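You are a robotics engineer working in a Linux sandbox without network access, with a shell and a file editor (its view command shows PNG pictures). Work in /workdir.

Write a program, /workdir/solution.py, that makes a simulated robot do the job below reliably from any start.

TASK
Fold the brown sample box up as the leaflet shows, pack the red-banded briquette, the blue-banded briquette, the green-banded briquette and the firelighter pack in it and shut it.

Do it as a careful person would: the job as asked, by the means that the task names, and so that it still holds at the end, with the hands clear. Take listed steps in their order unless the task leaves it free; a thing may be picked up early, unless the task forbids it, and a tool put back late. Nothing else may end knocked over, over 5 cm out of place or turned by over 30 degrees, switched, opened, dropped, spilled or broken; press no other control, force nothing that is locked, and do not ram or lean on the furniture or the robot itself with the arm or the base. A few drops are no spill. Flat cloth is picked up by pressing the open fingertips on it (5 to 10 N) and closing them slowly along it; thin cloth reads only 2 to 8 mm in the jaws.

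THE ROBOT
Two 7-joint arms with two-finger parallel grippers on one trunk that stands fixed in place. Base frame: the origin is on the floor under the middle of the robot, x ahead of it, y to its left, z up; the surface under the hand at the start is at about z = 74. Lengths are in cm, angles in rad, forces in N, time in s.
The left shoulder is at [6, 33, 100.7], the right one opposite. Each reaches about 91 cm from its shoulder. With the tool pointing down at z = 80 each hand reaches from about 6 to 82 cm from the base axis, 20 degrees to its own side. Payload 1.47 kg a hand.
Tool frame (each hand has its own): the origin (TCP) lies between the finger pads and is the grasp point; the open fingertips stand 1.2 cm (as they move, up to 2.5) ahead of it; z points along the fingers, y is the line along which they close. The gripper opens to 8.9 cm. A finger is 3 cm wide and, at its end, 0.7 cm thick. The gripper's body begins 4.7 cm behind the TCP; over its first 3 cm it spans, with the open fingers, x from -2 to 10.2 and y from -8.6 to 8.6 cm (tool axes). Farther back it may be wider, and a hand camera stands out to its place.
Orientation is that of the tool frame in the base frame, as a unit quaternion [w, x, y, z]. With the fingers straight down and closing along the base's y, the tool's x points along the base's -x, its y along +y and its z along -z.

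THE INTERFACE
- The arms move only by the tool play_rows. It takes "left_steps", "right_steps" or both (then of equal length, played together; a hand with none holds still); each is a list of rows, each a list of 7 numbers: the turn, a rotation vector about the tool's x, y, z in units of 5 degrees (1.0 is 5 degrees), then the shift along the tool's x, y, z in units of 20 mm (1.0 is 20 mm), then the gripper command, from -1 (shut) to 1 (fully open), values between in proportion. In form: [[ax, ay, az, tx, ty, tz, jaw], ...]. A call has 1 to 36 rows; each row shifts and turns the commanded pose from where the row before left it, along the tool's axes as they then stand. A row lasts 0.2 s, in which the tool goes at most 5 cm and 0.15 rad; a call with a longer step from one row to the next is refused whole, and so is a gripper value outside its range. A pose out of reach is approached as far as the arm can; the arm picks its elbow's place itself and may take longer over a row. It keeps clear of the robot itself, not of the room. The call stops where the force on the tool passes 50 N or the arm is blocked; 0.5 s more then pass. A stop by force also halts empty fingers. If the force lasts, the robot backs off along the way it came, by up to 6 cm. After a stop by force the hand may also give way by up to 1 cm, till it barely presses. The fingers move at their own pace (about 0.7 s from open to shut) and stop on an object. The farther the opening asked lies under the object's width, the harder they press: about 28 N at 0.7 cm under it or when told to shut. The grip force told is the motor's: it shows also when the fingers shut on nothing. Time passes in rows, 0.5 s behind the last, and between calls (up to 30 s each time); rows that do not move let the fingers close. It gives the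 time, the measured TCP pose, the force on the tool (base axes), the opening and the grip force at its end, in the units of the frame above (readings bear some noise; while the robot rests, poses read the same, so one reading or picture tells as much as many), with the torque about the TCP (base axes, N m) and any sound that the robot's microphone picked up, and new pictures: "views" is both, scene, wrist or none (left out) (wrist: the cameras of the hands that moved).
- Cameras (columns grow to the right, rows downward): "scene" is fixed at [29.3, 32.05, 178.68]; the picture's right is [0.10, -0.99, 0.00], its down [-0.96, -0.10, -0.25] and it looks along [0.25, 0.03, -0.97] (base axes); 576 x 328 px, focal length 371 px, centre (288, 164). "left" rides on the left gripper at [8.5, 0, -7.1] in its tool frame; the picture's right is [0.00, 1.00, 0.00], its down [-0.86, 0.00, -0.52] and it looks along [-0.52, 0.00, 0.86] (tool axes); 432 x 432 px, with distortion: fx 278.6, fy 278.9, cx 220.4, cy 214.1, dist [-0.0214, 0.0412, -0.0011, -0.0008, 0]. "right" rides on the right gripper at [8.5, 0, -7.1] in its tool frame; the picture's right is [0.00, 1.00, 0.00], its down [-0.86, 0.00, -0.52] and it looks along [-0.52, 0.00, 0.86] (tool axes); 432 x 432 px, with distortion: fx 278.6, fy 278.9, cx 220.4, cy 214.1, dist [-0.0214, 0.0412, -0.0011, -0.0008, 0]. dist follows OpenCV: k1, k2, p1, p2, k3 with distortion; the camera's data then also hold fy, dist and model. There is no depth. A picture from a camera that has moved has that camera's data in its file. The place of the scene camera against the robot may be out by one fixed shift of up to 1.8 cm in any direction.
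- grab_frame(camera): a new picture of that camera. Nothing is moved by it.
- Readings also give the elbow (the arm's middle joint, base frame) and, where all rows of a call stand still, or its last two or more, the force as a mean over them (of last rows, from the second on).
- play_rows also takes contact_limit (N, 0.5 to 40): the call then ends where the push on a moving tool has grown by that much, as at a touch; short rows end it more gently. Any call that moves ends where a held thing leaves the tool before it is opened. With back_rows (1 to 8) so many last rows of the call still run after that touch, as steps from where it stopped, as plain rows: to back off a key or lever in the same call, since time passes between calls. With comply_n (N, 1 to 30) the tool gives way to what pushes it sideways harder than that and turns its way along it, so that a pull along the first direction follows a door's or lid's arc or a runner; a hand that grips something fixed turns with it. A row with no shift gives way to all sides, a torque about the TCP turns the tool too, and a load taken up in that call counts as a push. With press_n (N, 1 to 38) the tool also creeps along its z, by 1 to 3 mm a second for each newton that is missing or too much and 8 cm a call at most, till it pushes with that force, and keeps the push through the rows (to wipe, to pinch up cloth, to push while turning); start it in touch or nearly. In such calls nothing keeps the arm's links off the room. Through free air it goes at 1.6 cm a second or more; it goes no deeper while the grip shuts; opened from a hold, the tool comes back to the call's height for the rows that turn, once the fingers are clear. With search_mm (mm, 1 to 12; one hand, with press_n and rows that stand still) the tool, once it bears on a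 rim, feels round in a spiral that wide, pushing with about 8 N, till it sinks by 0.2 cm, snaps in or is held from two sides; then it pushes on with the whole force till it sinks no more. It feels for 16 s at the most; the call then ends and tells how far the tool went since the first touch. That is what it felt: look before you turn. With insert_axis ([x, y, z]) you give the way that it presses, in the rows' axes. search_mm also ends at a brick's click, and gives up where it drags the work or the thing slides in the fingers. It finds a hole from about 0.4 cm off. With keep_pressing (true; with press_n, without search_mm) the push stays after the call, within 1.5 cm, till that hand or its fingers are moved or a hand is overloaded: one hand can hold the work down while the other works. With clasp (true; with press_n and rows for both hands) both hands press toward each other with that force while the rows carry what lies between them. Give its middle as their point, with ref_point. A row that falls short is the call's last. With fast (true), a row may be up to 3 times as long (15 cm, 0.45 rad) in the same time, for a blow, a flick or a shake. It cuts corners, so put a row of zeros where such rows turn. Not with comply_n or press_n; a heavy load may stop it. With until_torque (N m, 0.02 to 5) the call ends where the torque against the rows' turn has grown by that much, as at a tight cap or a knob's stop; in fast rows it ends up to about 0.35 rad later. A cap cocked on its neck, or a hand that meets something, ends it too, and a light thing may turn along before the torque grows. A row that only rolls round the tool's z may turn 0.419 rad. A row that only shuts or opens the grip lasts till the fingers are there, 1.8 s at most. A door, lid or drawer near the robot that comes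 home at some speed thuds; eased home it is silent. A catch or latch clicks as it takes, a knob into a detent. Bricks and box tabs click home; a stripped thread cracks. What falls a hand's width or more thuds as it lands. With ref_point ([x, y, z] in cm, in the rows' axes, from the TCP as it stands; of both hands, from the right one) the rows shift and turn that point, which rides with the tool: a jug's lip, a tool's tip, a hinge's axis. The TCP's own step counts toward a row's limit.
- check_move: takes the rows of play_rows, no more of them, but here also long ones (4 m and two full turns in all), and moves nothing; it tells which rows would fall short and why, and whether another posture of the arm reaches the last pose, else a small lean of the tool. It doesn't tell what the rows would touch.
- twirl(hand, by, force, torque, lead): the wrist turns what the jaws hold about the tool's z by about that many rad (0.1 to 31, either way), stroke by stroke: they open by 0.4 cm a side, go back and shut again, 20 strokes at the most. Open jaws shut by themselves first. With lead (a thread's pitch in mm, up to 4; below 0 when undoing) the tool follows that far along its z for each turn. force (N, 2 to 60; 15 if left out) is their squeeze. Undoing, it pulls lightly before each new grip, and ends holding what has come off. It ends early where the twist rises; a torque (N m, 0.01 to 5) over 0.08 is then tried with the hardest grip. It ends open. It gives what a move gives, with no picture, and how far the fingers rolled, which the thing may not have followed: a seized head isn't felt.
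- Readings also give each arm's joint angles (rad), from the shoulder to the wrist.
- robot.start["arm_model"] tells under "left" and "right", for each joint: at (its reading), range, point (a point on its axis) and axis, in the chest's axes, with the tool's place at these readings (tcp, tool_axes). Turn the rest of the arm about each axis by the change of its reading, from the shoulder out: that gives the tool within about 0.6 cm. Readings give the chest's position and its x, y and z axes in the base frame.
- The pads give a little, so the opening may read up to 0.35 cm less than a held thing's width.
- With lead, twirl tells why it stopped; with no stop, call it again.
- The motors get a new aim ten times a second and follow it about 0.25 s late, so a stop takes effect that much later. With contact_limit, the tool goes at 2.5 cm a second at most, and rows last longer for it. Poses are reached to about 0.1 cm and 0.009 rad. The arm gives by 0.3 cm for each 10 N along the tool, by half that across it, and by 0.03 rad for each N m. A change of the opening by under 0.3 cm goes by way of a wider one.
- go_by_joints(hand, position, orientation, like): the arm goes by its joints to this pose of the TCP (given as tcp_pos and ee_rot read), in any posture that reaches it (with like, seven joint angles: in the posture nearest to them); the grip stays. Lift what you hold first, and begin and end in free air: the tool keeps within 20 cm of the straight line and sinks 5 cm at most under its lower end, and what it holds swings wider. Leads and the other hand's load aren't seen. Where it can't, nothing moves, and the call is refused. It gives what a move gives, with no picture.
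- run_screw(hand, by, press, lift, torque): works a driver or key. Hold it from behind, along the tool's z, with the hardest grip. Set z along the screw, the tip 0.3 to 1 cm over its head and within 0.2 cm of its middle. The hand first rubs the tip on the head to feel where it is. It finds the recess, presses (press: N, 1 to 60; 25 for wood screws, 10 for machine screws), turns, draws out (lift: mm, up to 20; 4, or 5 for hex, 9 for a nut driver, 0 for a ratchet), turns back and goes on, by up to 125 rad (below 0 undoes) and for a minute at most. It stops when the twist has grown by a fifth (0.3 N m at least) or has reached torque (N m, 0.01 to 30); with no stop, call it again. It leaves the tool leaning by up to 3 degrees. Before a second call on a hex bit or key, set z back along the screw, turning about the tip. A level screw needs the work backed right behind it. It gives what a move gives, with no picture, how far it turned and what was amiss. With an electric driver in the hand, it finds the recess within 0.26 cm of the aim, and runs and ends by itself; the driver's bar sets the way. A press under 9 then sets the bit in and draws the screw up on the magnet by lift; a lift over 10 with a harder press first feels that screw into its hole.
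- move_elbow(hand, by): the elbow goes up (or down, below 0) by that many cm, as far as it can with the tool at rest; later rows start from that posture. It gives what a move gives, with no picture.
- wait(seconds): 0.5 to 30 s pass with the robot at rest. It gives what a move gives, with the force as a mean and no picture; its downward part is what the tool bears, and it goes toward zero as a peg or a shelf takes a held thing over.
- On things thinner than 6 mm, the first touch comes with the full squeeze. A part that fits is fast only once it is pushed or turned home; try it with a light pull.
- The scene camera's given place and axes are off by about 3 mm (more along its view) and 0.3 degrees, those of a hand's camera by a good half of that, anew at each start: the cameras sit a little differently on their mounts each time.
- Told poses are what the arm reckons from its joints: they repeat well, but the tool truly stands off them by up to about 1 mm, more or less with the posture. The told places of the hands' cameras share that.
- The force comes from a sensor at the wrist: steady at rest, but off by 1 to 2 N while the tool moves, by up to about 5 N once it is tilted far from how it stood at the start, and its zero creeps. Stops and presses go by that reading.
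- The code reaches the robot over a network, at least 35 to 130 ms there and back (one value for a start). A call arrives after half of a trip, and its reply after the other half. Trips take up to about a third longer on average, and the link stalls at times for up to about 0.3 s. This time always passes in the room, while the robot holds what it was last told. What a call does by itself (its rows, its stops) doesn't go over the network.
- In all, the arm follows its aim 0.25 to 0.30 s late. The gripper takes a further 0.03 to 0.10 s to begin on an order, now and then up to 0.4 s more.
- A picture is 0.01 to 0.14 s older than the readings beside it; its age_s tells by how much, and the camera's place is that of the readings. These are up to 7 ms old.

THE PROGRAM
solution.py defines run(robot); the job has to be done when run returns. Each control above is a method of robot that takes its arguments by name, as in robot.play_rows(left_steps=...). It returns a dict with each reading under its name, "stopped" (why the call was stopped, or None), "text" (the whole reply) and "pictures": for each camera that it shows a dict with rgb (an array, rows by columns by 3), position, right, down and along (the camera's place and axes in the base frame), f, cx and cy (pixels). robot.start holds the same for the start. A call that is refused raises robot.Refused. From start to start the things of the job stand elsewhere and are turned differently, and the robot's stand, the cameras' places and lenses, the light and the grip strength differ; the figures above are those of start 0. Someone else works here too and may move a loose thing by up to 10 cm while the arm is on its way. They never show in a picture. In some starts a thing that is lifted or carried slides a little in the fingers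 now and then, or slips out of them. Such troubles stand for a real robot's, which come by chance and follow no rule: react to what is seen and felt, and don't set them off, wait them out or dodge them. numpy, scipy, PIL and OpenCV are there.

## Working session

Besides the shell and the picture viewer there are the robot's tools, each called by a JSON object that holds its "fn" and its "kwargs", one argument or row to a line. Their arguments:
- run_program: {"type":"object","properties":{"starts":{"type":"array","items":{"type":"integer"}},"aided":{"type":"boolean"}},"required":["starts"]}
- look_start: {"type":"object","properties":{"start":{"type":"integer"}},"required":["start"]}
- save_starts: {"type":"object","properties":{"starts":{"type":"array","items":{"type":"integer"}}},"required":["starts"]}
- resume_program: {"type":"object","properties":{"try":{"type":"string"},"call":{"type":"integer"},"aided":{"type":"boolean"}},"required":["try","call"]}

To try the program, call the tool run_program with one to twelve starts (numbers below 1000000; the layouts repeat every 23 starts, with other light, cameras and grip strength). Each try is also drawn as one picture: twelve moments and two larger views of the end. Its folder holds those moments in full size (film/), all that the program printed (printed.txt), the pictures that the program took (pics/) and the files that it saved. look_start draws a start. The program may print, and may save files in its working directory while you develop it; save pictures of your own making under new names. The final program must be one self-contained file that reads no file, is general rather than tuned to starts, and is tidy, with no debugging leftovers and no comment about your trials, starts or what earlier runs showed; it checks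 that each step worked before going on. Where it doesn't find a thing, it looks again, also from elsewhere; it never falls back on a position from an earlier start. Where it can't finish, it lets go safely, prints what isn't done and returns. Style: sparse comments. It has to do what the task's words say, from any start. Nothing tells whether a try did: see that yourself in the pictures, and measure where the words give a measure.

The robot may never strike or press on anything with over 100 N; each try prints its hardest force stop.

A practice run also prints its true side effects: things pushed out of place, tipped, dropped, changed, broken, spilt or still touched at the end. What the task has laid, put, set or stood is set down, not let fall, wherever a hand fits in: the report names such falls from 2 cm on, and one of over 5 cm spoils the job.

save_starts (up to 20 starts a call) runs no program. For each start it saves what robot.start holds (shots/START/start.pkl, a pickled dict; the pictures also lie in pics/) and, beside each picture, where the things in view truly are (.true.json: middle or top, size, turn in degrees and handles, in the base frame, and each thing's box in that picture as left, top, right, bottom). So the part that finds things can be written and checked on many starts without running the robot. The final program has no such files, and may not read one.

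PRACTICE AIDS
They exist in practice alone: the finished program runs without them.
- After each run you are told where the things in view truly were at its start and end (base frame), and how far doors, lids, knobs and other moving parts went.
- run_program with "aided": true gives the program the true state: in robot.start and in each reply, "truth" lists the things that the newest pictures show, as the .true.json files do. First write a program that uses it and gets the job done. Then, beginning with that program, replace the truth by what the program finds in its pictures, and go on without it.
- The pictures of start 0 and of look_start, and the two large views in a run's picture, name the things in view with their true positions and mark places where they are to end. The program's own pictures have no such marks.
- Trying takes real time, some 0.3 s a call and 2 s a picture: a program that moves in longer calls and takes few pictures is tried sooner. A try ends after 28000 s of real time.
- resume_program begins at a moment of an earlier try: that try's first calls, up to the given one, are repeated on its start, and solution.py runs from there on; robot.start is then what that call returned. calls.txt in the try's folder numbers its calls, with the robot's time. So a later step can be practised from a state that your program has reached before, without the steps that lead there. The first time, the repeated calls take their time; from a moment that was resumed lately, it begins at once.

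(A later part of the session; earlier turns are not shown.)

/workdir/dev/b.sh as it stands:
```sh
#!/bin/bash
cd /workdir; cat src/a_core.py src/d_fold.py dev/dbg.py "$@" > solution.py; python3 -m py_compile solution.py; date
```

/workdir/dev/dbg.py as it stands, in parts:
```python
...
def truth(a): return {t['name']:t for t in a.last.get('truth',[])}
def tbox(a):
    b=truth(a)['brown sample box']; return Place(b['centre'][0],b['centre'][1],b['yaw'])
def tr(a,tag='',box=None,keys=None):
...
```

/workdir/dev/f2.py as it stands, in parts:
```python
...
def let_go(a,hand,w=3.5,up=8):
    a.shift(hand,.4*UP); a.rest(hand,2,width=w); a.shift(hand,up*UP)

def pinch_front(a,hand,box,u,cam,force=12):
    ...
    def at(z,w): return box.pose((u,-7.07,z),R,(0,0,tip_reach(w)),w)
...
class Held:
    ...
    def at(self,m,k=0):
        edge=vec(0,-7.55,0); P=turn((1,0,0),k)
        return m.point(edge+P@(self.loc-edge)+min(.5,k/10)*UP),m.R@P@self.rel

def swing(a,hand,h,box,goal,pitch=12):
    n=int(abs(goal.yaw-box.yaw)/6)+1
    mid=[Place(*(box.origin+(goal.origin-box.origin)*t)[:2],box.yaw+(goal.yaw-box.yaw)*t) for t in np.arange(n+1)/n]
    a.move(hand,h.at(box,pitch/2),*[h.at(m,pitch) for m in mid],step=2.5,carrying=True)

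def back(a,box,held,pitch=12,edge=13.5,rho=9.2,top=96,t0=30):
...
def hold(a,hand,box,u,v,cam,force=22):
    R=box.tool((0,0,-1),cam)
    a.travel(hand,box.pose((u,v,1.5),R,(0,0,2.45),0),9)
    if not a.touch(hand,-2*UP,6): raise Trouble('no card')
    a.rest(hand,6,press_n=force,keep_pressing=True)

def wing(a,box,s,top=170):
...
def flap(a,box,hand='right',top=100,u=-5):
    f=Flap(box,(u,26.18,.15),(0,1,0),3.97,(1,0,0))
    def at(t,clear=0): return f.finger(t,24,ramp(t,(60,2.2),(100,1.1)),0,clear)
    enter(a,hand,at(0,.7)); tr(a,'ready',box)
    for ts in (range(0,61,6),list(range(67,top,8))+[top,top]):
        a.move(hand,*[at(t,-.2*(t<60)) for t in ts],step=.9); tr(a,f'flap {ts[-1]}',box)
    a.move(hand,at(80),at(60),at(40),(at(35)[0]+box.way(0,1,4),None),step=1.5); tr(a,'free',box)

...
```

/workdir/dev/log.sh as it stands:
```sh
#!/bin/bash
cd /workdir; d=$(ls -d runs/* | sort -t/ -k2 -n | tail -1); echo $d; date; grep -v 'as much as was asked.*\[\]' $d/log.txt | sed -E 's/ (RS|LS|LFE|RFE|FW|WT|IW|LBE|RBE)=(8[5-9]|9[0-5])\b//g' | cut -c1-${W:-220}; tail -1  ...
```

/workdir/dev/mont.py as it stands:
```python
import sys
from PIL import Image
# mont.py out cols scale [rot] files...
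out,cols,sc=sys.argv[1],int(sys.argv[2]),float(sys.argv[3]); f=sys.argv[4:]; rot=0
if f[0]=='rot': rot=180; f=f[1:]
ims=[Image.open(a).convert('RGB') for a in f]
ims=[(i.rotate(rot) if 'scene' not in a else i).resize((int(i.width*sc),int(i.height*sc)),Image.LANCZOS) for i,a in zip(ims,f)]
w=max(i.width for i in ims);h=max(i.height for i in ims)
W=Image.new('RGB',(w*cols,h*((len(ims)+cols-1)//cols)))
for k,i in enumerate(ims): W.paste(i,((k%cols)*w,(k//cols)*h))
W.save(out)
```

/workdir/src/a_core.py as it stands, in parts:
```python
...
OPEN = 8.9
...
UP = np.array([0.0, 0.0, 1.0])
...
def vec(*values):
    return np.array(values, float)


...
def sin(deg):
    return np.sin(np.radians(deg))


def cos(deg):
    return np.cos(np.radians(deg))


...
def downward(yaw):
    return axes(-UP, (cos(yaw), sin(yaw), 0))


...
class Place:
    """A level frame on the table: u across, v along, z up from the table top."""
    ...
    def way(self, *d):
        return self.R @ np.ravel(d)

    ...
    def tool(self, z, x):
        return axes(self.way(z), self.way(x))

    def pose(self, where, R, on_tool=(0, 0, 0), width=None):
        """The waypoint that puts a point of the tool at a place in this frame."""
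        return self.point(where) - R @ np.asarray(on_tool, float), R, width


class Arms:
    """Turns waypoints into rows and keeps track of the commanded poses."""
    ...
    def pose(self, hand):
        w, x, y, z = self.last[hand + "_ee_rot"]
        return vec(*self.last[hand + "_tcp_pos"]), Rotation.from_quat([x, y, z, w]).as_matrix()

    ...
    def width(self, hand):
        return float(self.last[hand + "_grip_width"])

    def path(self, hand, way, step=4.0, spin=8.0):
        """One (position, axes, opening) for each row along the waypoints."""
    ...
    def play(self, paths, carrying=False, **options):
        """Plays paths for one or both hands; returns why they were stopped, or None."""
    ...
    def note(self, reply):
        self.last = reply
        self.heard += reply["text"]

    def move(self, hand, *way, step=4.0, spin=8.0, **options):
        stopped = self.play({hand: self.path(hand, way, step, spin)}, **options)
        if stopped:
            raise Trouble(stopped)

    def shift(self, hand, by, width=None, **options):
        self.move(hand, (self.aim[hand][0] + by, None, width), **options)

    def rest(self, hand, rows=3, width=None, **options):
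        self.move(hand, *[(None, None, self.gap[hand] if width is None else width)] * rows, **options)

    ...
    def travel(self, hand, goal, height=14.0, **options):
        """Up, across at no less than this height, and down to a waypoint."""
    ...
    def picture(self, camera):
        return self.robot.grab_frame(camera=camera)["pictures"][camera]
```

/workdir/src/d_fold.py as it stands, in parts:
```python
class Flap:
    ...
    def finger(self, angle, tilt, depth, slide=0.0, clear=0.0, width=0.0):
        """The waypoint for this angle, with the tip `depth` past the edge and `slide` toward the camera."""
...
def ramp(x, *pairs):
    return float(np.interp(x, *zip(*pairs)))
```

View /workdir/runs/037_start0/film.png

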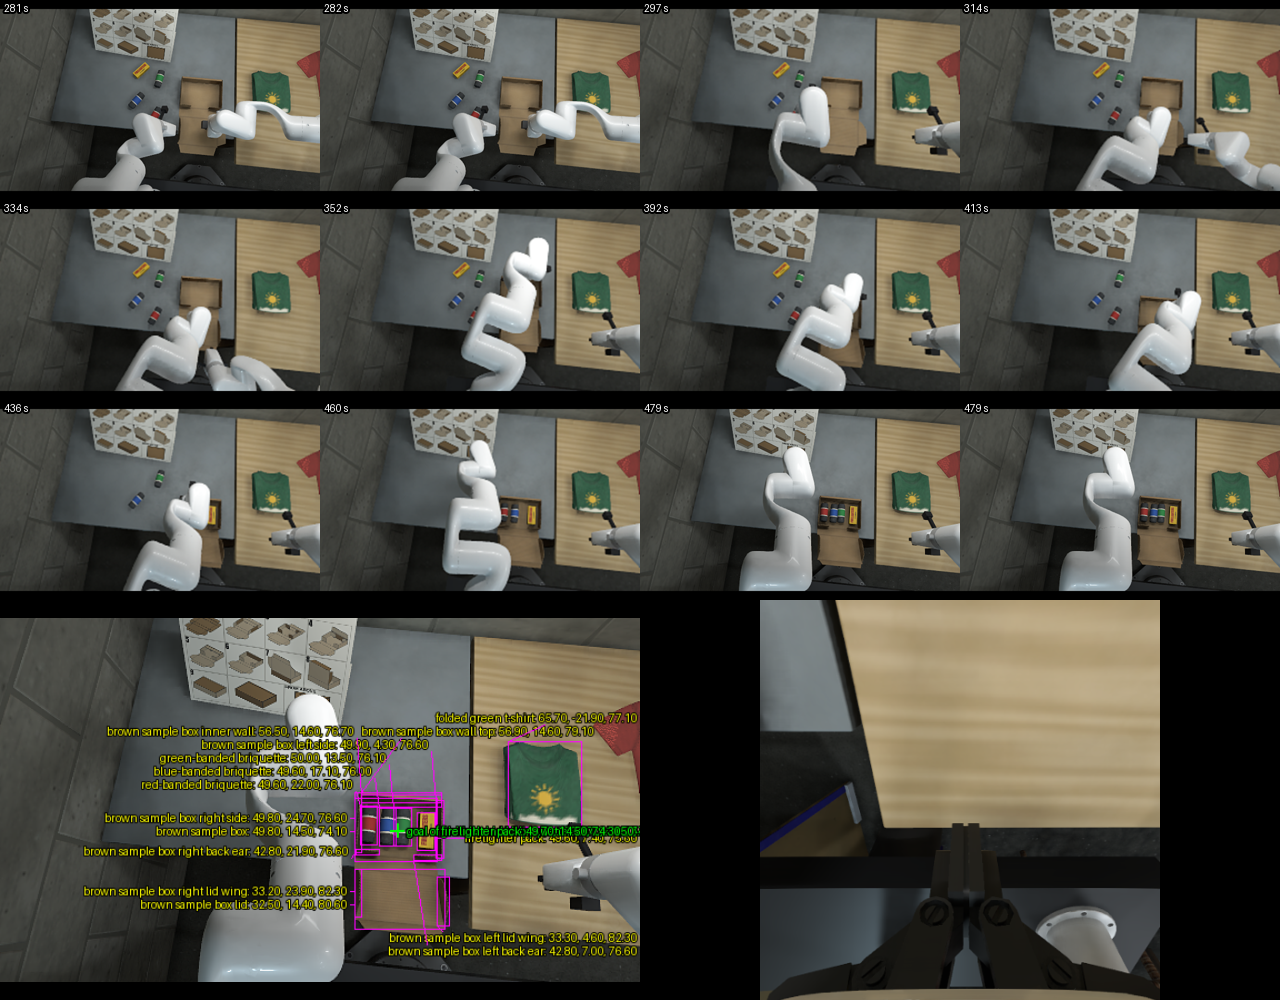

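```bash
cd /workdir && cat runs/037_start0/log.txt | cut -c1-220 | tail -40; ls runs/037_start0/film; ls start0/pics shots/0/pics; cat shots/0/pics/*scene.true.json | head -c 5000
```

```text
   >> stopped in row 8 (left hand): the force on the tool changed by as much as was asked; the commanded pose now lies on the row's line, as far along as the tool got []
306s held box(60.1,14.2,90 tilt4) RS=89 LS=89 RBE=91 LBE=91 IW=94 BW=4 RW=97 lF[ 3.1  7.9 21. ]
312s ready box(60.1,14.2,90 tilt4) RS=89 LS=89 RBE=91 LBE=91 IW=94 BW=4 RW=97 lF[ 3.   8.  21.2]
314s wing 60 box(60.1,14.2,90 tilt4) RS=89 LS=89 RBE=91 LBE=91 IW=94 BW=4 LW=60 RW=97 lF[ 3.3  7.5 20.8] rF[-3.7 -0.2 -2.6]
318s wing 131 box(60.3,14.4,91 tilt4) RS=89 LS=89 RBE=91 LBE=91 IW=94 BW=4 LW=129 RW=97 lF[ 1.3  4.9 21.1] rF[-3.3  0.6  0.3]
319s wing 165 box(60.3,14.4,91 tilt4) RS=89 LS=89 RBE=91 LBE=91 IW=94 BW=4 LW=162 RW=97 lF[ 1.9  4.7 20.9] rF[-2.1 -0.5  1.6]
320s wing 170 box(60.3,14.4,91 tilt4) RS=89 LS=89 RBE=91 LBE=91 IW=94 BW=4 LW=165 RW=97 lF[ 1.7  4.9 21.1] rF[-0.8 -0.6  2.6]
323s free box(60.3,14.4,91 tilt4) RS=89 LS=89 RBE=91 LBE=91 IW=94 BW=4 LW=88 RW=97 lF[ 2.1  5.9 23.6]
331s ready box(60.4,14.4,91 tilt4) RS=89 LS=89 RBE=91 LBE=91 IW=94 BW=4 LW=88 RW=97 lF[ 1.5  5.  21.2]
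334s flap 60 box(60.4,14.5,91 tilt4) RS=89 LS=89 RBE=91 LBE=91 IW=94 BW=4 FLAP=52 LW=88 RW=97 lF[ 1.7  3.4 21.7] rF[-0.7  4.1 -1.7]
336s flap 100 box(60.5,14.5,92 tilt4) RS=89 LS=89 RBE=91 LBE=91 IW=94 BW=4 FLAP=87 LW=88 RW=97 lF[ 1.5  3.1 21.5] rF[-0.4  3.1 -1.3]
338s free box(60.5,14.5,92 tilt4) RS=89 LS=89 RBE=91 LBE=91 IW=94 BW=4 FLAP=33 LW=88 RW=97 lF[ 1.5  2.8 21.1]
   straighten left [ -7.  47.  35.  78. -28.  64. -57.] -> [ 16.  41.   1.  80.  -1.  59. -71.] 1.5s miss 0.07
   >> stopped in row 6 (left hand): the force on the tool changed by as much as was asked; the commanded pose now lies on the row's line, as far along as the tool got []
361s pinched 0.94 box(60.6,14.5,92) RS=89 LS=89 RBE=91 LBE=91 WT=86 IW=95 BW=6 LW=88 RW=97 lF[ 0.2  2.9 11.2]
   straighten right [ 113.  -44.  -83.  161.  -19.    2. -138.] -> [ 111.  -40.  -72.  160.   18.    3. -165.] 1.9s miss 0.07
374s ready box(49.5,14.6,90 tilt12) RS=89 LS=89 RBE=91 LBE=91 WT=86 IW=95 BW=7 FLAP=33 LW=92 lF[ 0.8 -0.6 -0.9] rF[-1.2  0.2 -0.2]
378s down box(49.5,14.5,89) RS=89 LS=89 RBE=91 LBE=90 WT=86 IW=95 BW=27 FLAP=34 LW=93 lF[ 1.6  4.6 13.9] rF[-1.2 -0.4 -1. ]
380s back 60 box(49.7,14.4,90) RS=89 LS=89 RBE=91 LBE=90 WT=86 IW=95 BW=55 LID=2 FLAP=34 LW=88 lF[ 1.   2.2 13.2] rF[-0.4  0.7 -0.9]
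381s back 85 box(49.7,14.3,90) RS=89 LS=89 RBE=91 LBE=90 WT=86 IW=95 BW=81 LID=4 FLAP=34 LW=88 lF[ 2.2  3.2 14.8] rF[-0.9  1.8  0. ]
383s back 96 box(49.9,14.3,91) RS=89 LS=89 RBE=91 LBE=91 WT=86 IW=95 BW=91 LID=7 FLAP=34 LW=88 lF[ 0.8 -0.1 12.8] rF[-2.3  5.9  1.9]
385s free box(49.9,14.3,91) RS=89 LS=89 RBE=91 LBE=91 WT=86 IW=95 BW=34 FLAP=34 LW=88 lF[ 0.6 -0.1 12.8]
396s left off box(49.8,14.3,90) RS=89 LS=89 RBE=91 LBE=91 WT=85 IW=94 BW=33 LW=88 RW=97
firelighter pack 3.56 3.56 weight [ 0.1 -0.6 -0.5]
   >> stopped in row 4 (left hand): the force on the tool changed by as much as was asked; the commanded pose now lies on the row's line, as far along as the tool got []
415s down [-6.3   0.13  3.48] box(49.8,14.3,90) RS=89 LS=89 RBE=91 LBE=91 WT=85 IW=94 BW=33 LW=88 RW=97
[('red-b', array([22.1,  3.3,  1.7])), ('blue-', array([32.3, -3.7,  1.7])), ('green', array([ 21.8, -16.5,   1.7])), ('firel', array([-6.2,  0.3,  1.6]))]
red-banded briquette 3.49 3.49 weight [ 0.3 -0.4 -0.5]
   >> stopped in row 4 (left hand): the force on the tool changed by as much as was asked; the commanded pose now lies on the row's line, as far along as the tool got []
433s down [6.56 0.25 3.53] box(49.8,14.3,90) RS=89 LS=89 RBE=91 LBE=91 WT=85 IW=94 BW=33 LW=88 RW=97 lF[-0.6 -0.5  0.2]
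[('red-b', array([6.8, 0.2, 2.1])), ('blue-', array([32.3, -3.7,  1.7])), ('green', array([ 21.8, -16.5,   1.7])), ('firel', array([-6.1,  0.3,  1.6]))]
blue-banded briquette 3.49 3.49 weight [ 0.1 -0.4 -0.6]
   >> stopped in row 4 (left hand): the force on the tool changed by as much as was asked; the commanded pose now lies on the row's line, as far along as the tool got []
453s down [2.34 0.18 3.62] box(49.8,14.5,90) RS=89 LS=89 RBE=91 LBE=91 WT=85 IW=94 BW=33 LW=88 RW=97
[('red-b', array([7.6, 0.2, 2. ])), ('blue-', array([2.4, 0.3, 2.1])), ('green', array([ 21.8, -16.5,   1.7])), ('firel', array([-6.1,  0.3,  1.6]))]
green-banded briquette 3.49 3.49 weight [ 0.  -0.7 -0.4]
   >> stopped in row 3 (left hand): the force on the tool changed by as much as was asked; the commanded pose now lies on the row's line, as far along as the tool got []
472s down [-2.25 -0.    4.73] box(49.8,14.5,90) RS=89 LS=89 RBE=91 LBE=91 WT=85 IW=94 BW=33 LW=88 RW=97
[('red-b', array([7.7, 0.2, 2.1])), ('blue-', array([2.8, 0.2, 2. ])), ('green', array([-0.8, -0.2,  2.1])), ('firel', array([-6.9,  0.2,  1.6]))]
478s packed box(49.8,14.5,90) RS=89 LS=89 RBE=91 LBE=91 WT=85 IW=94 LW=88 RW=97
00_281s.png
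01_282s.png
02_297s.png
03_314s.png
04_334s.png
05_352s.png
06_392s.png
07_413s.png
08_436s.png
09_460s.png
10_479s.png
11_479s.png
shots/0/pics:
000_left.json
000_left.png
000_left.true.json
000_right.json
000_right.png
000_right.true.json
000_scene.json
000_scene.png
000_scene.true.json

start0/pics:
000_left.json
000_left.png
000_right.json
000_right.png
000_scene.json
000_scene.png
{"time_s": 0.0, "things": [{"name": "brown sample box", "centre": [54.4, 17.7, 74.1], "size": [20.3, 14.8, 0.3], "yaw": -95.0, "tilt": 0, "foot_top_z": [74.0, 74.3], "box": [307, 142, 385, 205]}, {"name": "red-banded briquette", "centre": [46.5, 36.4, 75.7], "size": [9.5, 3.5, 3.5], "yaw": -24.0, "tilt": 0, "foot_top_z": [74.0, 77.5], "box": [266, 176, 292, 209]}, {"name": "brown sample box inside", "top": [54.5, 17.6, 74.3], "size": [17.6, 11.1], "yaw": -95.0}, {"name": "blue-banded briquette", "centre": [53.5, 46.6, 75.7], "size": [9.5, 3.5, 3.5], "yaw": -35.0, "tilt": 0, "foot_top_z": [74.0, 77.5], "box": [231, 149, 261, 180]}, {"name": "green-banded briquette", "centre": [66.3, 36.1, 75.7], "size": [9.5, 3.5, 3.5], "yaw": -9.0, "tilt": 0, "foot_top_z": [74.0, 77.5], "box": [277, 109, 297, 142]}, {"name": "firelighter pack", "centre": [70.2, 46.2, 75.3], "size": [9.0, 3.6, 2.6], "yaw": -40.0, "tilt": 0, "foot_top_z": [74.0, 76.6], "box": [239, 96, 270, 126]}, {"name": "brown sample box right front ear", "centre": [43.3, 6.0, 74.1], "handles": [[41.1, 6.6, 74.1]], "moves": "turns", "axis": [0.09, 1.0, 0.0], "pivot": [46.2, 5.7, 74.1], "now": -0.0, "shut_open": [90.0, 0.0], "box": [377, 204, 395, 227]}, {"name": "brown sample box right side", "centre": [53.2, 5.1, 74.1], "moves": "turns", "axis": [-1.0, 0.09, 0.0], "pivot": [53.5, 7.5, 74.1], "now": 0.0, "shut_open": [90.0, 0.0], "box": [379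, 156, 402, 207]}, {"name": "brown sample box front wall", "centre": [44.5, 18.5, 74.1], "moves": "turns", "axis": [0.09, 1.0, 0.0], "pivot": [47.0, 18.3, 74.1], "now": -0.0, "shut_open": [90.0, 0.0], "box": [304, 191, 379, 223]}, {"name": "brown sample box wall top", "centre": [41.7, 18.8, 74.1], "moves": "turns", "axis": [0.09, 1.0, 0.0], "pivot": [42.1, 18.8, 74.1], "now": -0.0, "shut_open": [90.0, 0.0], "box": [305, 209, 375, 224]}, {"name": "brown sample box inner wall", "centre": [39.0, 19.0, 74.1], "handles": [[37.4, 19.2, 74.1]], "moves": "turns", "axis": [0.09, 1.0, 0.0], "pivot": [41.4, 18.8, 74.1], "now": -0.0, "shut_open": [90.0, 0.0], "box": [303, 211, 375, 241]}, {"name": "brown sample box right back ear", "centre": [63.0, 4.2, 74.1], "handles": [[65.1, 4.5, 74.1]], "moves": "turns", "axis": [-0.09, -1.0, 0.0], "pivot": [60.3, 4.4, 74.1], "now": 0.0, "shut_open": [90.0, 0.0], "box": [386, 138, 403, 159]}, {"name": "brown sample box back wall", "centre": [64.2, 16.8, 74.1], "moves": "turns", "axis": [-0.09, -1.0, 0.0], "pivot": [61.7, 17.0, 74.1], "now": -0.0, "shut_open": [90.0, 0.0], "box": [316, 127, 387, 155]}, {"name": "brown sample box left front ear", "centre": [45.5, 31.1, 74.1], "handles": [[43.2, 30.3, 74.1]], "moves": "turns", "axis": [0.09, 1.0, 0.0], "pivot": [48.5, 30.9, 74.1], "now": -0.0, "shut_open": [90.0, 0.0], "box": [289, 187, 306, 211]}, {"name": "brown sample box right lid wing", "centre": [72.8, 4.4, 74.1], "handles": [[73.8, 2.9, 74.1]], "moves": "turns", "axis": [-1.0, 0.09, 0.0], "pivot": [72.7, 6.3, 74.1], "now": 0.0, "shut_open": [90.0, 0.0], "box": [386, 98, 404, 137]}, {"name": "brown sample box left side", "centre": [55.5, 30.2, 74.1], "moves": "turns", "axis": [1.0, -0.09, 0.0], "pivot": [55.3, 27.8, 74.1], "now": 0.0, "shut_open":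 [90.0, 0.0], "box": [291, 140, 316, 190]}]}
```

```bash
cd /workdir
cat > dev/f3.py <<'E'

TIP=np.array([(x,s*y,z) for x in (-1.5,1.5) for s in (-1,1) for y,z in ((.6,2.45),(1.2,1.4))])
def against(box,where,normal,R,gap=0):
    n=box.way(normal); c=(TIP-(0,0,2.45))@R.T@n
    return box.pose(vec(*where)+vec(*normal)*(gap-c.min()),R,(0,0,2.45),0)

def close(a,box,rest=33,s=4.3,hold=22):
    Rl=box.tool((0,sin(25),-cos(25)),(0,-1,0))
    def stop(c): return box.pose((-3,-7.6-c,1.5),Rl,(-1.5,0,1.2),OPEN)
    a.travel('left',stop(1.5),10); a.move('left',stop(0),step=1); tr(a,'stop',box)
    def hook(t,clear=0):
        tilt=ramp(t,(30,48),(60,55)); R=box.tool((sin(tilt),0,-cos(tilt)),(0,1,0)); rho=4.92+s
        return box.pose((-9.85-clear,7.4+rho*cos(t),rho*sin(t)),R,(-1.5,1.2*np.sign(R[2,1]),2.45-ramp(t,(30,3.2),(60,2.8))),0)
    R=box.tool((sin(52),0,-cos(52)),(0,1,0))
    def lid(th,gap=0): return against(box,(-7,7.4-s*cos(th),5.07+s*sin(th)),(0,sin(th),cos(th)),R,.15+gap)
    a.travel('right',hook(22,4),16); a.move('right',hook(22),step=1); tr(a,'ready',box)
    for ts in (range(27,61,5),range(65,86,5)):
        a.move('right',*[hook(t) for t in ts],step=2.2); tr(a,f'back {ts[-1]}',box)
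    for ts in ((90,85,80,75),(70,65,60),(55,50,45),(40,35,30),(26,hold,hold)):
        a.move('right',*[lid(t) for t in ts],step=.6); tr(a,f'lid {ts[-1]}',box)
    a.picture('left'); a.picture('scene')
    box=tbox(a); th=90-truth(a)['brown sample box lid']['now']
    Rv=box.tool((0,0,-1),(0,-1,0)); H=vec(0,7.4-13.86*cos(th),5.07+13.86*sin(th))
    def push(f,c=0):
        t=H+3.97*vec(0,-cos(f-th),-sin(f-th))
        return box.pose((0,t[1]-.15-c,max(t[2]-1.0,5.5)),Rv,(-1.5,0,2.45),0)
    a.move('left',stop(3),push(rest,1.5),step=2)
    for fs in (range(rest,70,6),(75,82,88),(94,100,103,103)):
        a.move('left',*[push(f) for f in fs],step=.5); tr(a,f'flap {fs[-1]}',box)
    a.picture('left')
    for ts in ((18,14,10),(6,2)):
        a.move('right',*[lid(t) for t in ts],step=.3); tr(a,f'lid {ts[-1]}',box)
    a.shift('left',box.way(0,-3,1),step=1); tr(a,'left off',box)
    for g in (-.4,-.8,-1.2):
        a.move('right',lid(0,g),lid(0,g),step=.3); tr(a,f'press {g}',box)
    a.shift('right',5*UP,step=1); tr(a,'off',box)
    for k in range(2):
        a.note(a.robot.wait(seconds=10)); a.rest('right',1); tr(a,'wait',box)
    a.picture('left'); a.picture('scene')
E
cat > dev/e20.py <<'E'

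def run(robot):
    a=Arms(robot); box=Place(49.8,14.5,90); tr(a)
    close(a,box)
E
dev/b.sh dev/f1.py dev/f2.py dev/f3.py dev/e20.py
```

```text
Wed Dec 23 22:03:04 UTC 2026
```

{"fn": "resume_program", "kwargs": {
  "try": "037_start0",
  "call": 231,
  "aided": true
}}

```text
start 0: the program ran to its end; ended at 548 s after 34 calls; force stops 0; side effects: sample box lid is still touched; picture: runs/038_start0/film.png
truly, at the start (base frame, cm): brown sample box middle [54.4, 17.7, 74.1], turned -95.0 degrees; red-banded briquette middle [46.5, 36.4, 75.7], turned -24.0 degrees; brown sample box inside top [54.5, 17.6, 74.3], turned -95.0 degrees; blue-banded briquette middle [53.5, 46.6, 75.7], turned -35.0 degrees; green-banded briquette middle [66.3, 36.1, 75.7], turned -9.0 degrees; firelighter pack middle [70.2, 46.2, 75.3], turned -40.0 degrees; brown sample box right front ear middle [43.3, 6.0, 74.1], turned to -0.0 degrees (shut 90.0, open 0.0); brown sample box right side middle [53.2, 5.1, 74.1], turned to 0.0 degrees (shut 90.0, open 0.0); brown sample box front wall middle [44.5, 18.5, 74.1], turned to -0.0 degrees (shut 90.0, open 0.0); brown sample box wall top middle [41.7, 18.8, 74.1], turned to -0.0 degrees (shut 90.0, open 0.0); brown sample box inner wall middle [39.0, 19.0, 74.1], turned to -0.0 degrees (shut 90.0, open 0.0); brown sample box right back ear middle [63.0, 4.2, 74.1], turned to 0.0 degrees (shut 90.0, open 0.0); brown sample box back wall middle [64.2, 16.8, 74.1], turned to -0.0 degrees (shut 90.0, open 0.0); brown sample box left front ear middle [45.5, 31.1, 74.1], turned to -0.0 degrees (shut 90.0, open 0.0); brown sample box right lid wing middle [72.8, 4.4, 74.1], turned to 0.0 degrees (shut 90.0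, open 0.0); brown sample box left side middle [55.5, 30.2, 74.1], turned to 0.0 degrees (shut 90.0, open 0.0)
truly, at the end (base frame, cm): brown sample box middle [48.7, 14.8, 74.1], turned 93.0 degrees; red-banded briquette middle [48.2, 22.2, 76.0], turned 1.0 degrees; blue-banded briquette middle [48.4, 17.3, 76.1], turned 1.0 degrees; green-banded briquette middle [49.0, 13.6, 76.1], turned 2.0 degrees; firelighter pack middle [48.8, 7.6, 75.6], turned 2.0 degrees; brown sample box left lid wing middle [48.4, 5.0, 80.8], turned to 87.8 degrees (shut 90.0, open 0.0); brown sample box lid flap middle [54.9, 15.1, 85.7], turned to 26.0 degrees (shut 90.0, open 0.0); brown sample box wall top middle [55.8, 15.1, 79.1], turned to 85.4 degrees (shut 90.0, open 0.0); brown sample box left side middle [49.2, 4.6, 76.6], turned to 89.0 degrees (shut 90.0, open 0.0); brown sample box lid middle [46.8, 14.7, 82.3], turned to 67.6 degrees (shut 90.0, open 0.0); brown sample box front wall middle [56.1, 15.1, 76.6], turned to 89.4 degrees (shut 90.0, open 0.0); brown sample box inner wall middle [55.4, 15.1, 76.7], turned to 93.7 degrees (shut 90.0, open 0.0); brown sample box left back ear middle [41.9, 7.0, 76.6], turned to 89.1 degrees (shut 90.0, open 0.0); brown sample box back wall middle [41.0, 14.4, 76.6], turned to 83.9 degrees (shut 90.0, open 0.0); brown sample box right lid wing middle [47.5, 24.3, 80.8], turned to 94.5 degrees (shut 90.0, open 0.0); brown sample box right side middle [48.2, 24.9, 76.6], turned to 89.0 degrees (shut 90.0, open 0.0)
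truly, parts that move: brown sample box right front ear turns from 90 (shut) to 0 (open) degrees: -0 at the start, -0 to -0 on the way, -0 at the end; brown sample box right side turns from 90 (shut) to 0 (open) degrees: 0 at the start, 0 to 89.1 on the way, 89 at the end; brown sample box front wall turns from 90 (shut) to 0 (open) degrees: -0 at the start, -0 to 89.4 on the way, 89.4 at the end; brown sample box wall top turns from 90 (shut) to 0 (open) degrees: -0 at the start, -0 to 86 on the way, 85.4 at the end; brown sample box inner wall turns from 90 (shut) to 0 (open) degrees: -0 at the start, -0 to 94.7 on the way, 93.7 at the end; brown sample box right back ear turns from 90 (shut) to 0 (open) degrees: 0 at the start, 0 to 91.6 on the way, 90 at the end; brown sample box back wall turns from 90 (shut) to 0 (open) degrees: -0 at the start, -0 to 90.6 on the way, 83.9 at the end; brown sample box left front ear turns from 90 (shut) to 0 (open) degrees: -0 at the start, -0 to -0 on the way, -0 at the end
```

```bash
cd /workdir && dev/log.sh
```

```text
runs/038_start0
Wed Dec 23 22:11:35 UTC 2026
479s  box(49.8,14.5,90) LW=88 RW=97 lF[ 0.5 -0.6  0.2]
486s stop box(49.8,14.5,90) BW=33 LW=88 RW=97
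   straighten right [ 113.  -45.  -84.  160.  -26.    3. -132.] -> [ 111.  -39.  -72.  160.   20.    3. -166.] 1.9s miss 0.03
496s ready box(49.9,14.7,89) BW=34 FLAP=34 LW=88 lF[-0.7 -0.5  0. ] rF[-1.2  0.2 -0.1]
498s back 57 box(49.8,14.8,89) BW=54 FLAP=34 LW=88 rF[-0.3  0.1 -1. ]
500s back 85 box(50.0,14.9,90) BW=84 LID=2 FLAP=34 LW=88 lF[-0.2 -1.7  0.5] rF[-0.5  1.1 -0.7]
502s lid 75 box(50.0,14.8,90 tilt1) BW=90 LID=10 FLAP=34 LW=88 lF[-0.3 -2.4  0.1] rF[-1.6  2.7 -0.3]
503s lid 60 box(50.0,14.8,90 tilt2) BW=91 LID=20 FLAP=34 LW=88 lF[-0.2 -3.9 -0.8] rF[-1.3  4.2  0.4]
505s lid 45 box(50.0,14.8,90 tilt2) BW=91 LID=38 FLAP=34 LW=88 lF[ 0.  -4.2 -0.5] rF[-0.7  4.3  0.3]
506s lid 30 box(50.0,14.8,90) BW=91 LID=54 FLAP=34 LW=88 RW=97 lF[ 0.2 -3.5  0.1] rF[0.2 2.8 1.2]
507s lid 22 box(50.0,14.9,91) BW=91 LID=57 FLAP=30 LW=88 RW=97 lF[-0.2 -6.9 -2. ] rF[-3.1  6.8  7.5]
512s flap 69 box(50.3,14.8,91) BW=88 LID=66 FLAP=64 LW=88 RW=97 lF[-0.1 -2.2  1.7] rF[-0.3  0.8  0.1]
513s flap 88 box(49.7,14.8,92) BW=85 LID=72 FLAP=67 LW=88 RW=97 lF[-0.1 -2.5  1.2]
515s flap 103 box(48.7,14.7,93) BW=85 LID=75 FLAP=66 LW=88 RW=97 lF[ 0.1 -2.6  1.3]
517s lid 10 box(48.6,14.7,93) BW=88 LID=82 FLAP=44 LW=88 RW=95 rF[-0.4 -0.8  1.6]
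518s lid 2 box(48.6,14.7,93) BW=90 LID=86 FLAP=38 LW=88 RW=94 rF[-0.6 -0.1  4.2]
520s left off box(48.6,14.7,93) BW=90 LID=86 FLAP=37 LW=88 RW=94 rF[-0.4 -0.3  4. ]
521s press -0.4 box(48.6,14.7,93) BW=90 LID=86 FLAP=28 LW=88 RW=94 rF[-2.6  0.8 11.8]
522s press -0.8 box(48.6,14.7,93) BW=90 LID=87 FLAP=19 LW=88 RW=94 rF[-4.7  2.1 18.1]
524s press -1.2 box(48.7,14.8,93) BW=90 LID=88 FLAP=8 LW=88 RW=94 lF[-0.4 -0.6  0.6] rF[-6.5  3.3 23.2]
525s off box(48.7,14.8,93) BW=84 LID=67 FLAP=26 LW=88 RW=94
537s wait box(48.7,14.8,93) BW=84 LID=68 FLAP=26 LW=88 RW=94
548s wait box(48.7,14.8,93) BW=84 LID=68 FLAP=26 LW=88 RW=94 lF[-0.5 -0.4  0.6]
265 548.4 s grab_frame
```

```bash
cd /workdir && ls runs/038_start0/pics runs/038_start0/film; cat runs/038_start0/calls.txt | tail -36 | cut -c1-100; python3 dev/mont.py tmp/m.png 3 1.0 $(ls runs/038_start0/pics/*.png)
```

```text
runs/038_start0/film:
00_281s.png
01_297s.png
02_334s.png
03_352s.png
04_371s.png
05_413s.png
06_436s.png
07_479s.png
08_505s.png
09_507s.png
10_548s.png
11_548s.png

runs/038_start0/pics:
278_scene.json
278_scene.png
294_left.json
294_left.png
295_scene.json
295_scene.png
300_left.json
300_left.png
313_left.json
313_left.png
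314_scene.json
314_scene.png
230 478.5 s play_rows
231 478.7 s grab_frame
232 482.7 s play_rows
233 484.4 s play_rows
234 485.5 s play_rows
235 491.1 s play_rows
236 493.0 s go_by_joints
237 494.6 s play_rows
238 496.0 s play_rows
239 498.0 s play_rows
240 499.6 s play_rows
241 502.1 s play_rows
242 503.3 s play_rows
243 504.6 s play_rows
244 505.8 s play_rows
245 507.1 s play_rows
246 507.2 s grab_frame
247 507.3 s grab_frame
248 509.7 s play_rows
249 512.1 s play_rows
250 513.4 s play_rows
251 514.8 s play_rows
252 514.9 s grab_frame
253 516.9 s play_rows
254 518.4 s play_rows
255 519.8 s play_rows
256 521.3 s play_rows
257 522.5 s play_rows
258 523.7 s play_rows
259 525.3 s play_rows
260 535.9 s wait
261 536.7 s play_rows
262 547.3 s wait
263 548.2 s play_rows
264 548.3 s grab_frame
265 548.4 s grab_frame
```

View /workdir/tmp/m.png

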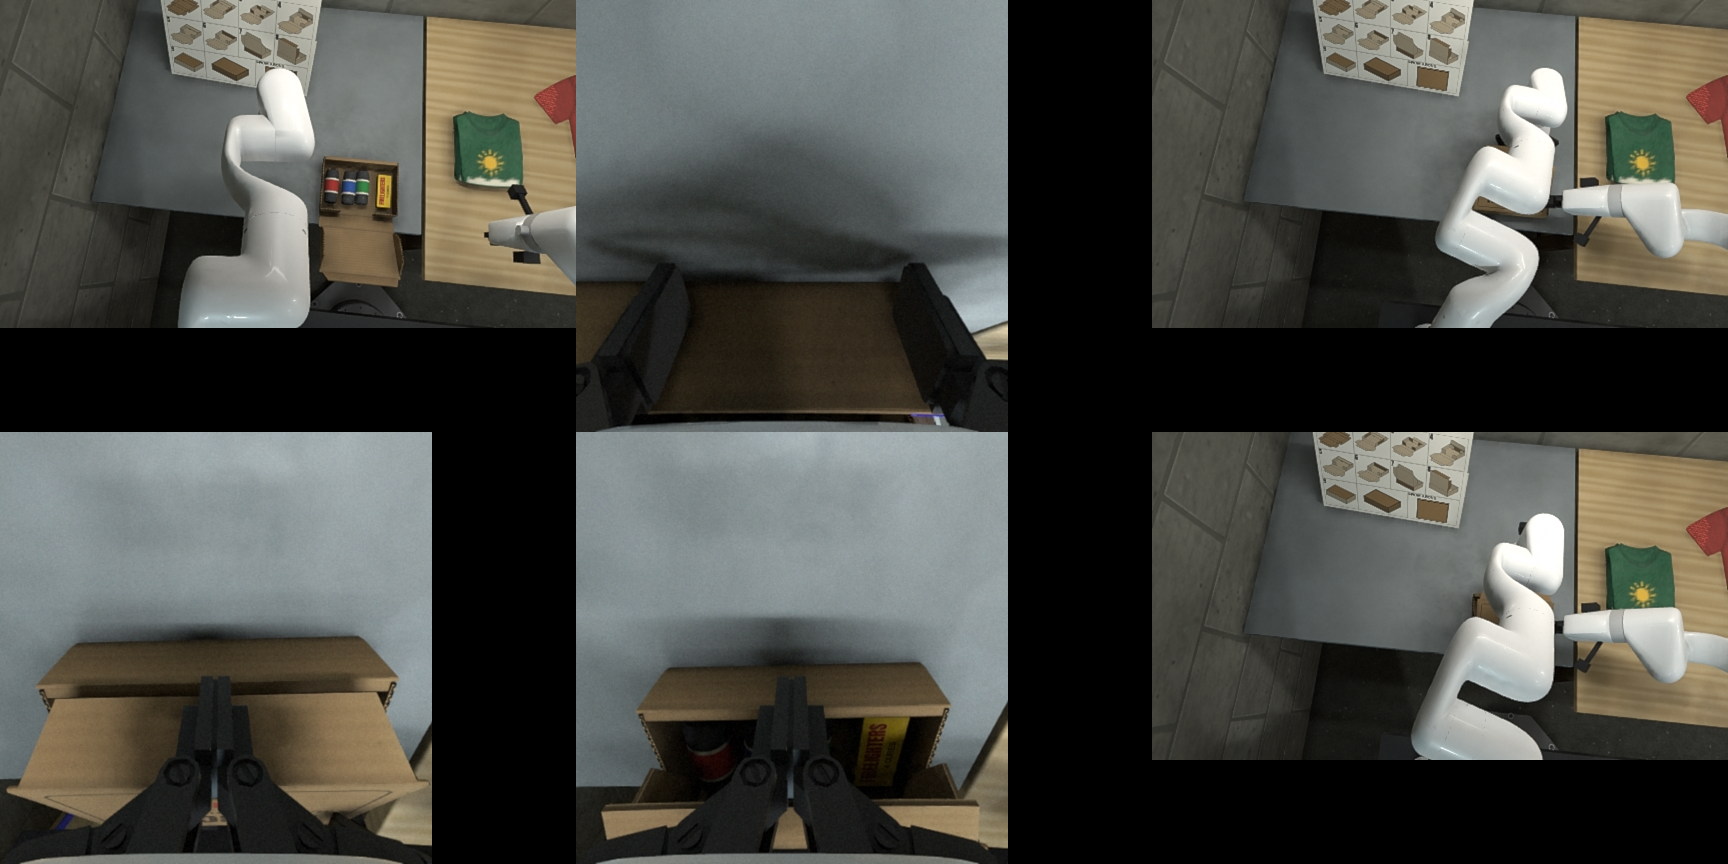

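```bash
cd /workdir && cat > dev/f3.py <<'E'

TIP=np.array([(x,s*y,z) for x in (-1.5,1.5) for s in (-1,1) for y,z in ((.6,2.45),(1.2,1.4))])
def against(box,where,normal,R,gap=0):
    n=box.way(normal); c=(TIP-(0,0,2.45))@R.T@n
    return box.pose(vec(*where)+vec(*normal)*(gap-c.min()),R,(0,0,2.45),0)

def close(a,box,hold=23):
    Rl=box.tool((0,sin(33),-cos(33)),(0,-1,0))
    def stop(c): return box.pose((-2.5,-7.6-c,2.5),Rl,(-1.5,0,1.2),OPEN)
    a.travel('left',stop(1.5),10); a.move('left',stop(0),step=1); tr(a,'stop',box)
    def hook(t,clear=0):
        tilt=ramp(t,(30,48),(60,55)); R=box.tool((sin(tilt),0,-cos(tilt)),(0,1,0)); rho=9.2
        return box.pose((-9.85-clear,7.4+rho*cos(t),rho*sin(t)),R,(-1.5,1.2*np.sign(R[2,1]),2.45-ramp(t,(30,3.2),(60,2.8))),0)
    R=box.tool((sin(52),0,-cos(52)),(0,1,0))
    def lid(th,gap=0):
        s=ramp(th,(30,6),(80,4.3))
        return against(box,(-7,7.4-s*cos(th),5.07+s*sin(th)),(0,sin(th),cos(th)),R,.15+gap)
    a.travel('right',hook(22,4),16); a.move('right',hook(22),step=1); tr(a,'ready',box)
    a.move('right',*[hook(t) for t in range(27,86,5)],step=2.2); tr(a,f'back',box)
    for ts in ((90,85,80,75),(70,65,60),(55,50,45),(40,35,30),(26,hold,hold)):
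        a.move('right',*[lid(t) for t in ts],step=.6); tr(a,f'lid {ts[-1]}',box)
    Rv=box.tool((0,0,-1),(0,-1,0))
    def push(v): return box.pose((-2.5,v,5.55),Rv,(-1.5,0,1.2),OPEN)
    a.move('left',stop(2.5),push(-10),step=2); a.picture('left')
    for v in (-8,-7.2,-6.6,-6.1):
        a.move('left',push(v),step=.4); tr(a,f'flap {v}',box)
    a.picture('left')
    for ts,v in (((20,17,15),-6.2),((13,11,9),-6.7),((6,3),-7.5)):
        pl=a.path('left',[push(v)],9)
        a.play({'right':a.path('right',[lid(t) for t in ts],.3),'left':pl*1}); tr(a,f'lid {ts[-1]}',box)
    a.shift('left',box.way(0,-2,1),step=1); tr(a,'left off',box)
    for g in (0,-.3,-.6,-.9):
        a.move('right',lid(0,g),lid(0,g),step=.3); tr(a,f'press {g}',box)
    a.shift('right',9*UP,step=1); tr(a,'off',box)
    for k in range(2):
        a.note(a.robot.wait(seconds=5)); a.rest('right',1); tr(a,'wait',box)
    a.picture('left'); a.picture('scene')
E
cat > dev/e21.py <<'E'

def run(robot):
    a=Arms(robot); box=tbox(a); tr(a); a.pressed['right']=True
    a.shift('right',4*UP); a.travel('right',(vec(38,-12,100),downward(0),0),12); a.travel('left',(vec(42,30,100),downward(0),0),12)
    hold(a,'left',box,4,17,(1,0,0)); box=tbox(a); tr(a,'held',box)
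    wing(a,box,-1)
    flap(a,box,top=148)
    a.travel('right',(vec(38,-15,92),downward(0),0),14)
    a.shift('left',4*UP); box=tbox(a)
    pinch_front(a,'left',box,0,(-1,0,0)); box=tbox(a); tr(a,f'pinched {a.width("left")}',box)
    h=Held(a,'left',box); goal=Place(49.5,14.5,90)
    swing(a,'left',h,box,goal)
    back(a,goal,h,edge=9.85); box=tbox(a)
    let_go(a,'left'); box=tbox(a); tr(a,'left off',box)
    close(a,box)
E
python3 - <<'E'
import re
s=open('/workdir/dev/f2.py').read()
s=s.replace("def at(t,clear=0): return f.finger(t,24,ramp(t,(60,2.2),(100,1.1)),0,clear)","def at(t,clear=0): return f.finger(t,ramp(t,(90,24),(140,15)),ramp(t,(60,2.2),(100,1.1)),0,clear)")
s=s.replace("a.move(hand,at(80),at(60),at(40),(at(35)[0]+box.way(0,1,4),None),step=1.5)","a.move(hand,*[at(t) for t in range(top-20,55,-20)],(at(55)[0]+box.way(0,1,4),None),step=1.5)")
open('/workdir/dev/f2.py','w').write(s)
E
dev/b.sh dev/f1.py dev/f2.py dev/f3.py dev/e21.py
```

```text
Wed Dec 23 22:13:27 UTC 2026
```

{"fn": "resume_program", "kwargs": {
  "try": "034_start0",
  "call": 125,
  "aided": true
}}

```text
start 0: the program crashed; ended at 418 s after 69 calls; force stops 0; side effects: sample box lid is still touched; picture: runs/039_start0/film.png
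truly, at the start (base frame, cm): brown sample box middle [54.4, 17.7, 74.1], turned -95.0 degrees; red-banded briquette middle [46.5, 36.4, 75.7], turned -24.0 degrees; brown sample box inside top [54.5, 17.6, 74.3], turned -95.0 degrees; blue-banded briquette middle [53.5, 46.6, 75.7], turned -35.0 degrees; green-banded briquette middle [66.3, 36.1, 75.7], turned -9.0 degrees; firelighter pack middle [70.2, 46.2, 75.3], turned -40.0 degrees; brown sample box right front ear middle [43.3, 6.0, 74.1], turned to -0.0 degrees (shut 90.0, open 0.0); brown sample box right side middle [53.2, 5.1, 74.1], turned to 0.0 degrees (shut 90.0, open 0.0); brown sample box front wall middle [44.5, 18.5, 74.1], turned to -0.0 degrees (shut 90.0, open 0.0); brown sample box wall top middle [41.7, 18.8, 74.1], turned to -0.0 degrees (shut 90.0, open 0.0); brown sample box inner wall middle [39.0, 19.0, 74.1], turned to -0.0 degrees (shut 90.0, open 0.0); brown sample box right back ear middle [63.0, 4.2, 74.1], turned to 0.0 degrees (shut 90.0, open 0.0); brown sample box back wall middle [64.2, 16.8, 74.1], turned to -0.0 degrees (shut 90.0, open 0.0); brown sample box left front ear middle [45.5, 31.1, 74.1], turned to -0.0 degrees (shut 90.0, open 0.0); brown sample box right lid wing middle [72.8, 4.4, 74.1], turned to 0.0 degrees (shut 90.0, open 0.0); brown sample box left side middle [55.5, 30.2, 74.1], turned to 0.0 degrees (shut 90.0, open 0.0)
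truly, at the end (base frame, cm): brown sample box middle [49.7, 15.0, 74.1], turned 90.0 degrees; red-banded briquette middle [46.5, 36.4, 75.7], turned -24.0 degrees; brown sample box inside top [49.5, 15.0, 74.3], turned 90.0 degrees; blue-banded briquette middle [53.5, 46.6, 75.7], turned -35.0 degrees; green-banded briquette middle [66.3, 36.1, 75.7], turned -9.0 degrees; firelighter pack middle [70.2, 46.2, 75.3], turned -40.0 degrees; brown sample box left lid wing middle [49.7, 5.2, 80.5], turned to 88.8 degrees (shut 90.0, open 0.0); brown sample box front wall middle [57.1, 15.0, 76.6], turned to 89.4 degrees (shut 90.0, open 0.0); brown sample box inner wall middle [56.4, 15.0, 76.7], turned to 93.8 degrees (shut 90.0, open 0.0); brown sample box left side middle [49.8, 4.8, 76.6], turned to 89.0 degrees (shut 90.0, open 0.0); brown sample box left back ear middle [42.9, 7.4, 76.6], turned to 95.3 degrees (shut 90.0, open 0.0); brown sample box lid flap middle [56.6, 15.0, 84.0], turned to 54.1 degrees (shut 90.0, open 0.0); brown sample box lid middle [48.6, 14.9, 82.0], turned to 63.9 degrees (shut 90.0, open 0.0); brown sample box back wall middle [42.3, 14.9, 76.6], turned to 90.7 degrees (shut 90.0, open 0.0); brown sample box right lid wing middle [49.6, 24.4, 80.5], turned to 96.9 degrees (shut 90.0, open 0.0); folded green t-shirt middle [65.7, -21.9, 77.1], turned -89.0 degrees
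truly, parts that move: brown sample box right front ear turns from 90 (shut) to 0 (open) degrees: -0 at the start, -0 to -0 on the way, -0 at the end; brown sample box right side turns from 90 (shut) to 0 (open) degrees: 0 at the start, 0 to 89 on the way, 89 at the end; brown sample box front wall turns from 90 (shut) to 0 (open) degrees: -0 at the start, -0 to 89.4 on the way, 89.4 at the end; brown sample box wall top turns from 90 (shut) to 0 (open) degrees: -0 at the start, -0 to 86 on the way, 85.3 at the end; brown sample box inner wall turns from 90 (shut) to 0 (open) degrees: -0 at the start, -0 to 94.7 on the way, 93.8 at the end; brown sample box right back ear turns from 90 (shut) to 0 (open) degrees: 0 at the start, 0 to 117.7 on the way, 117.7 at the end; brown sample box back wall turns from 90 (shut) to 0 (open) degrees: -0 at the start, -0 to 91.6 on the way, 90.7 at the end; brown sample box left front ear turns from 90 (shut) to 0 (open) degrees: -0 at the start, -0 to -0 on the way, -0 at the end
Traceback (most recent call last):
  File "solution.py", line 560, in run
    close(a,box)
    ~~~~~^^^^^^^
  File "solution.py", line 532, in close
    a.move('left',stop(2.5),push(-10),step=2); a.picture('left')
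    ~~~~~~^^^^^^^^^^^^^^^^^^^^^^^^^^^^^^^^^^^
  File "solution.py", line 163, in move
    raise Trouble(stopped)
<run_path>.Trouble: the left hand fell 4.1 cm short
```

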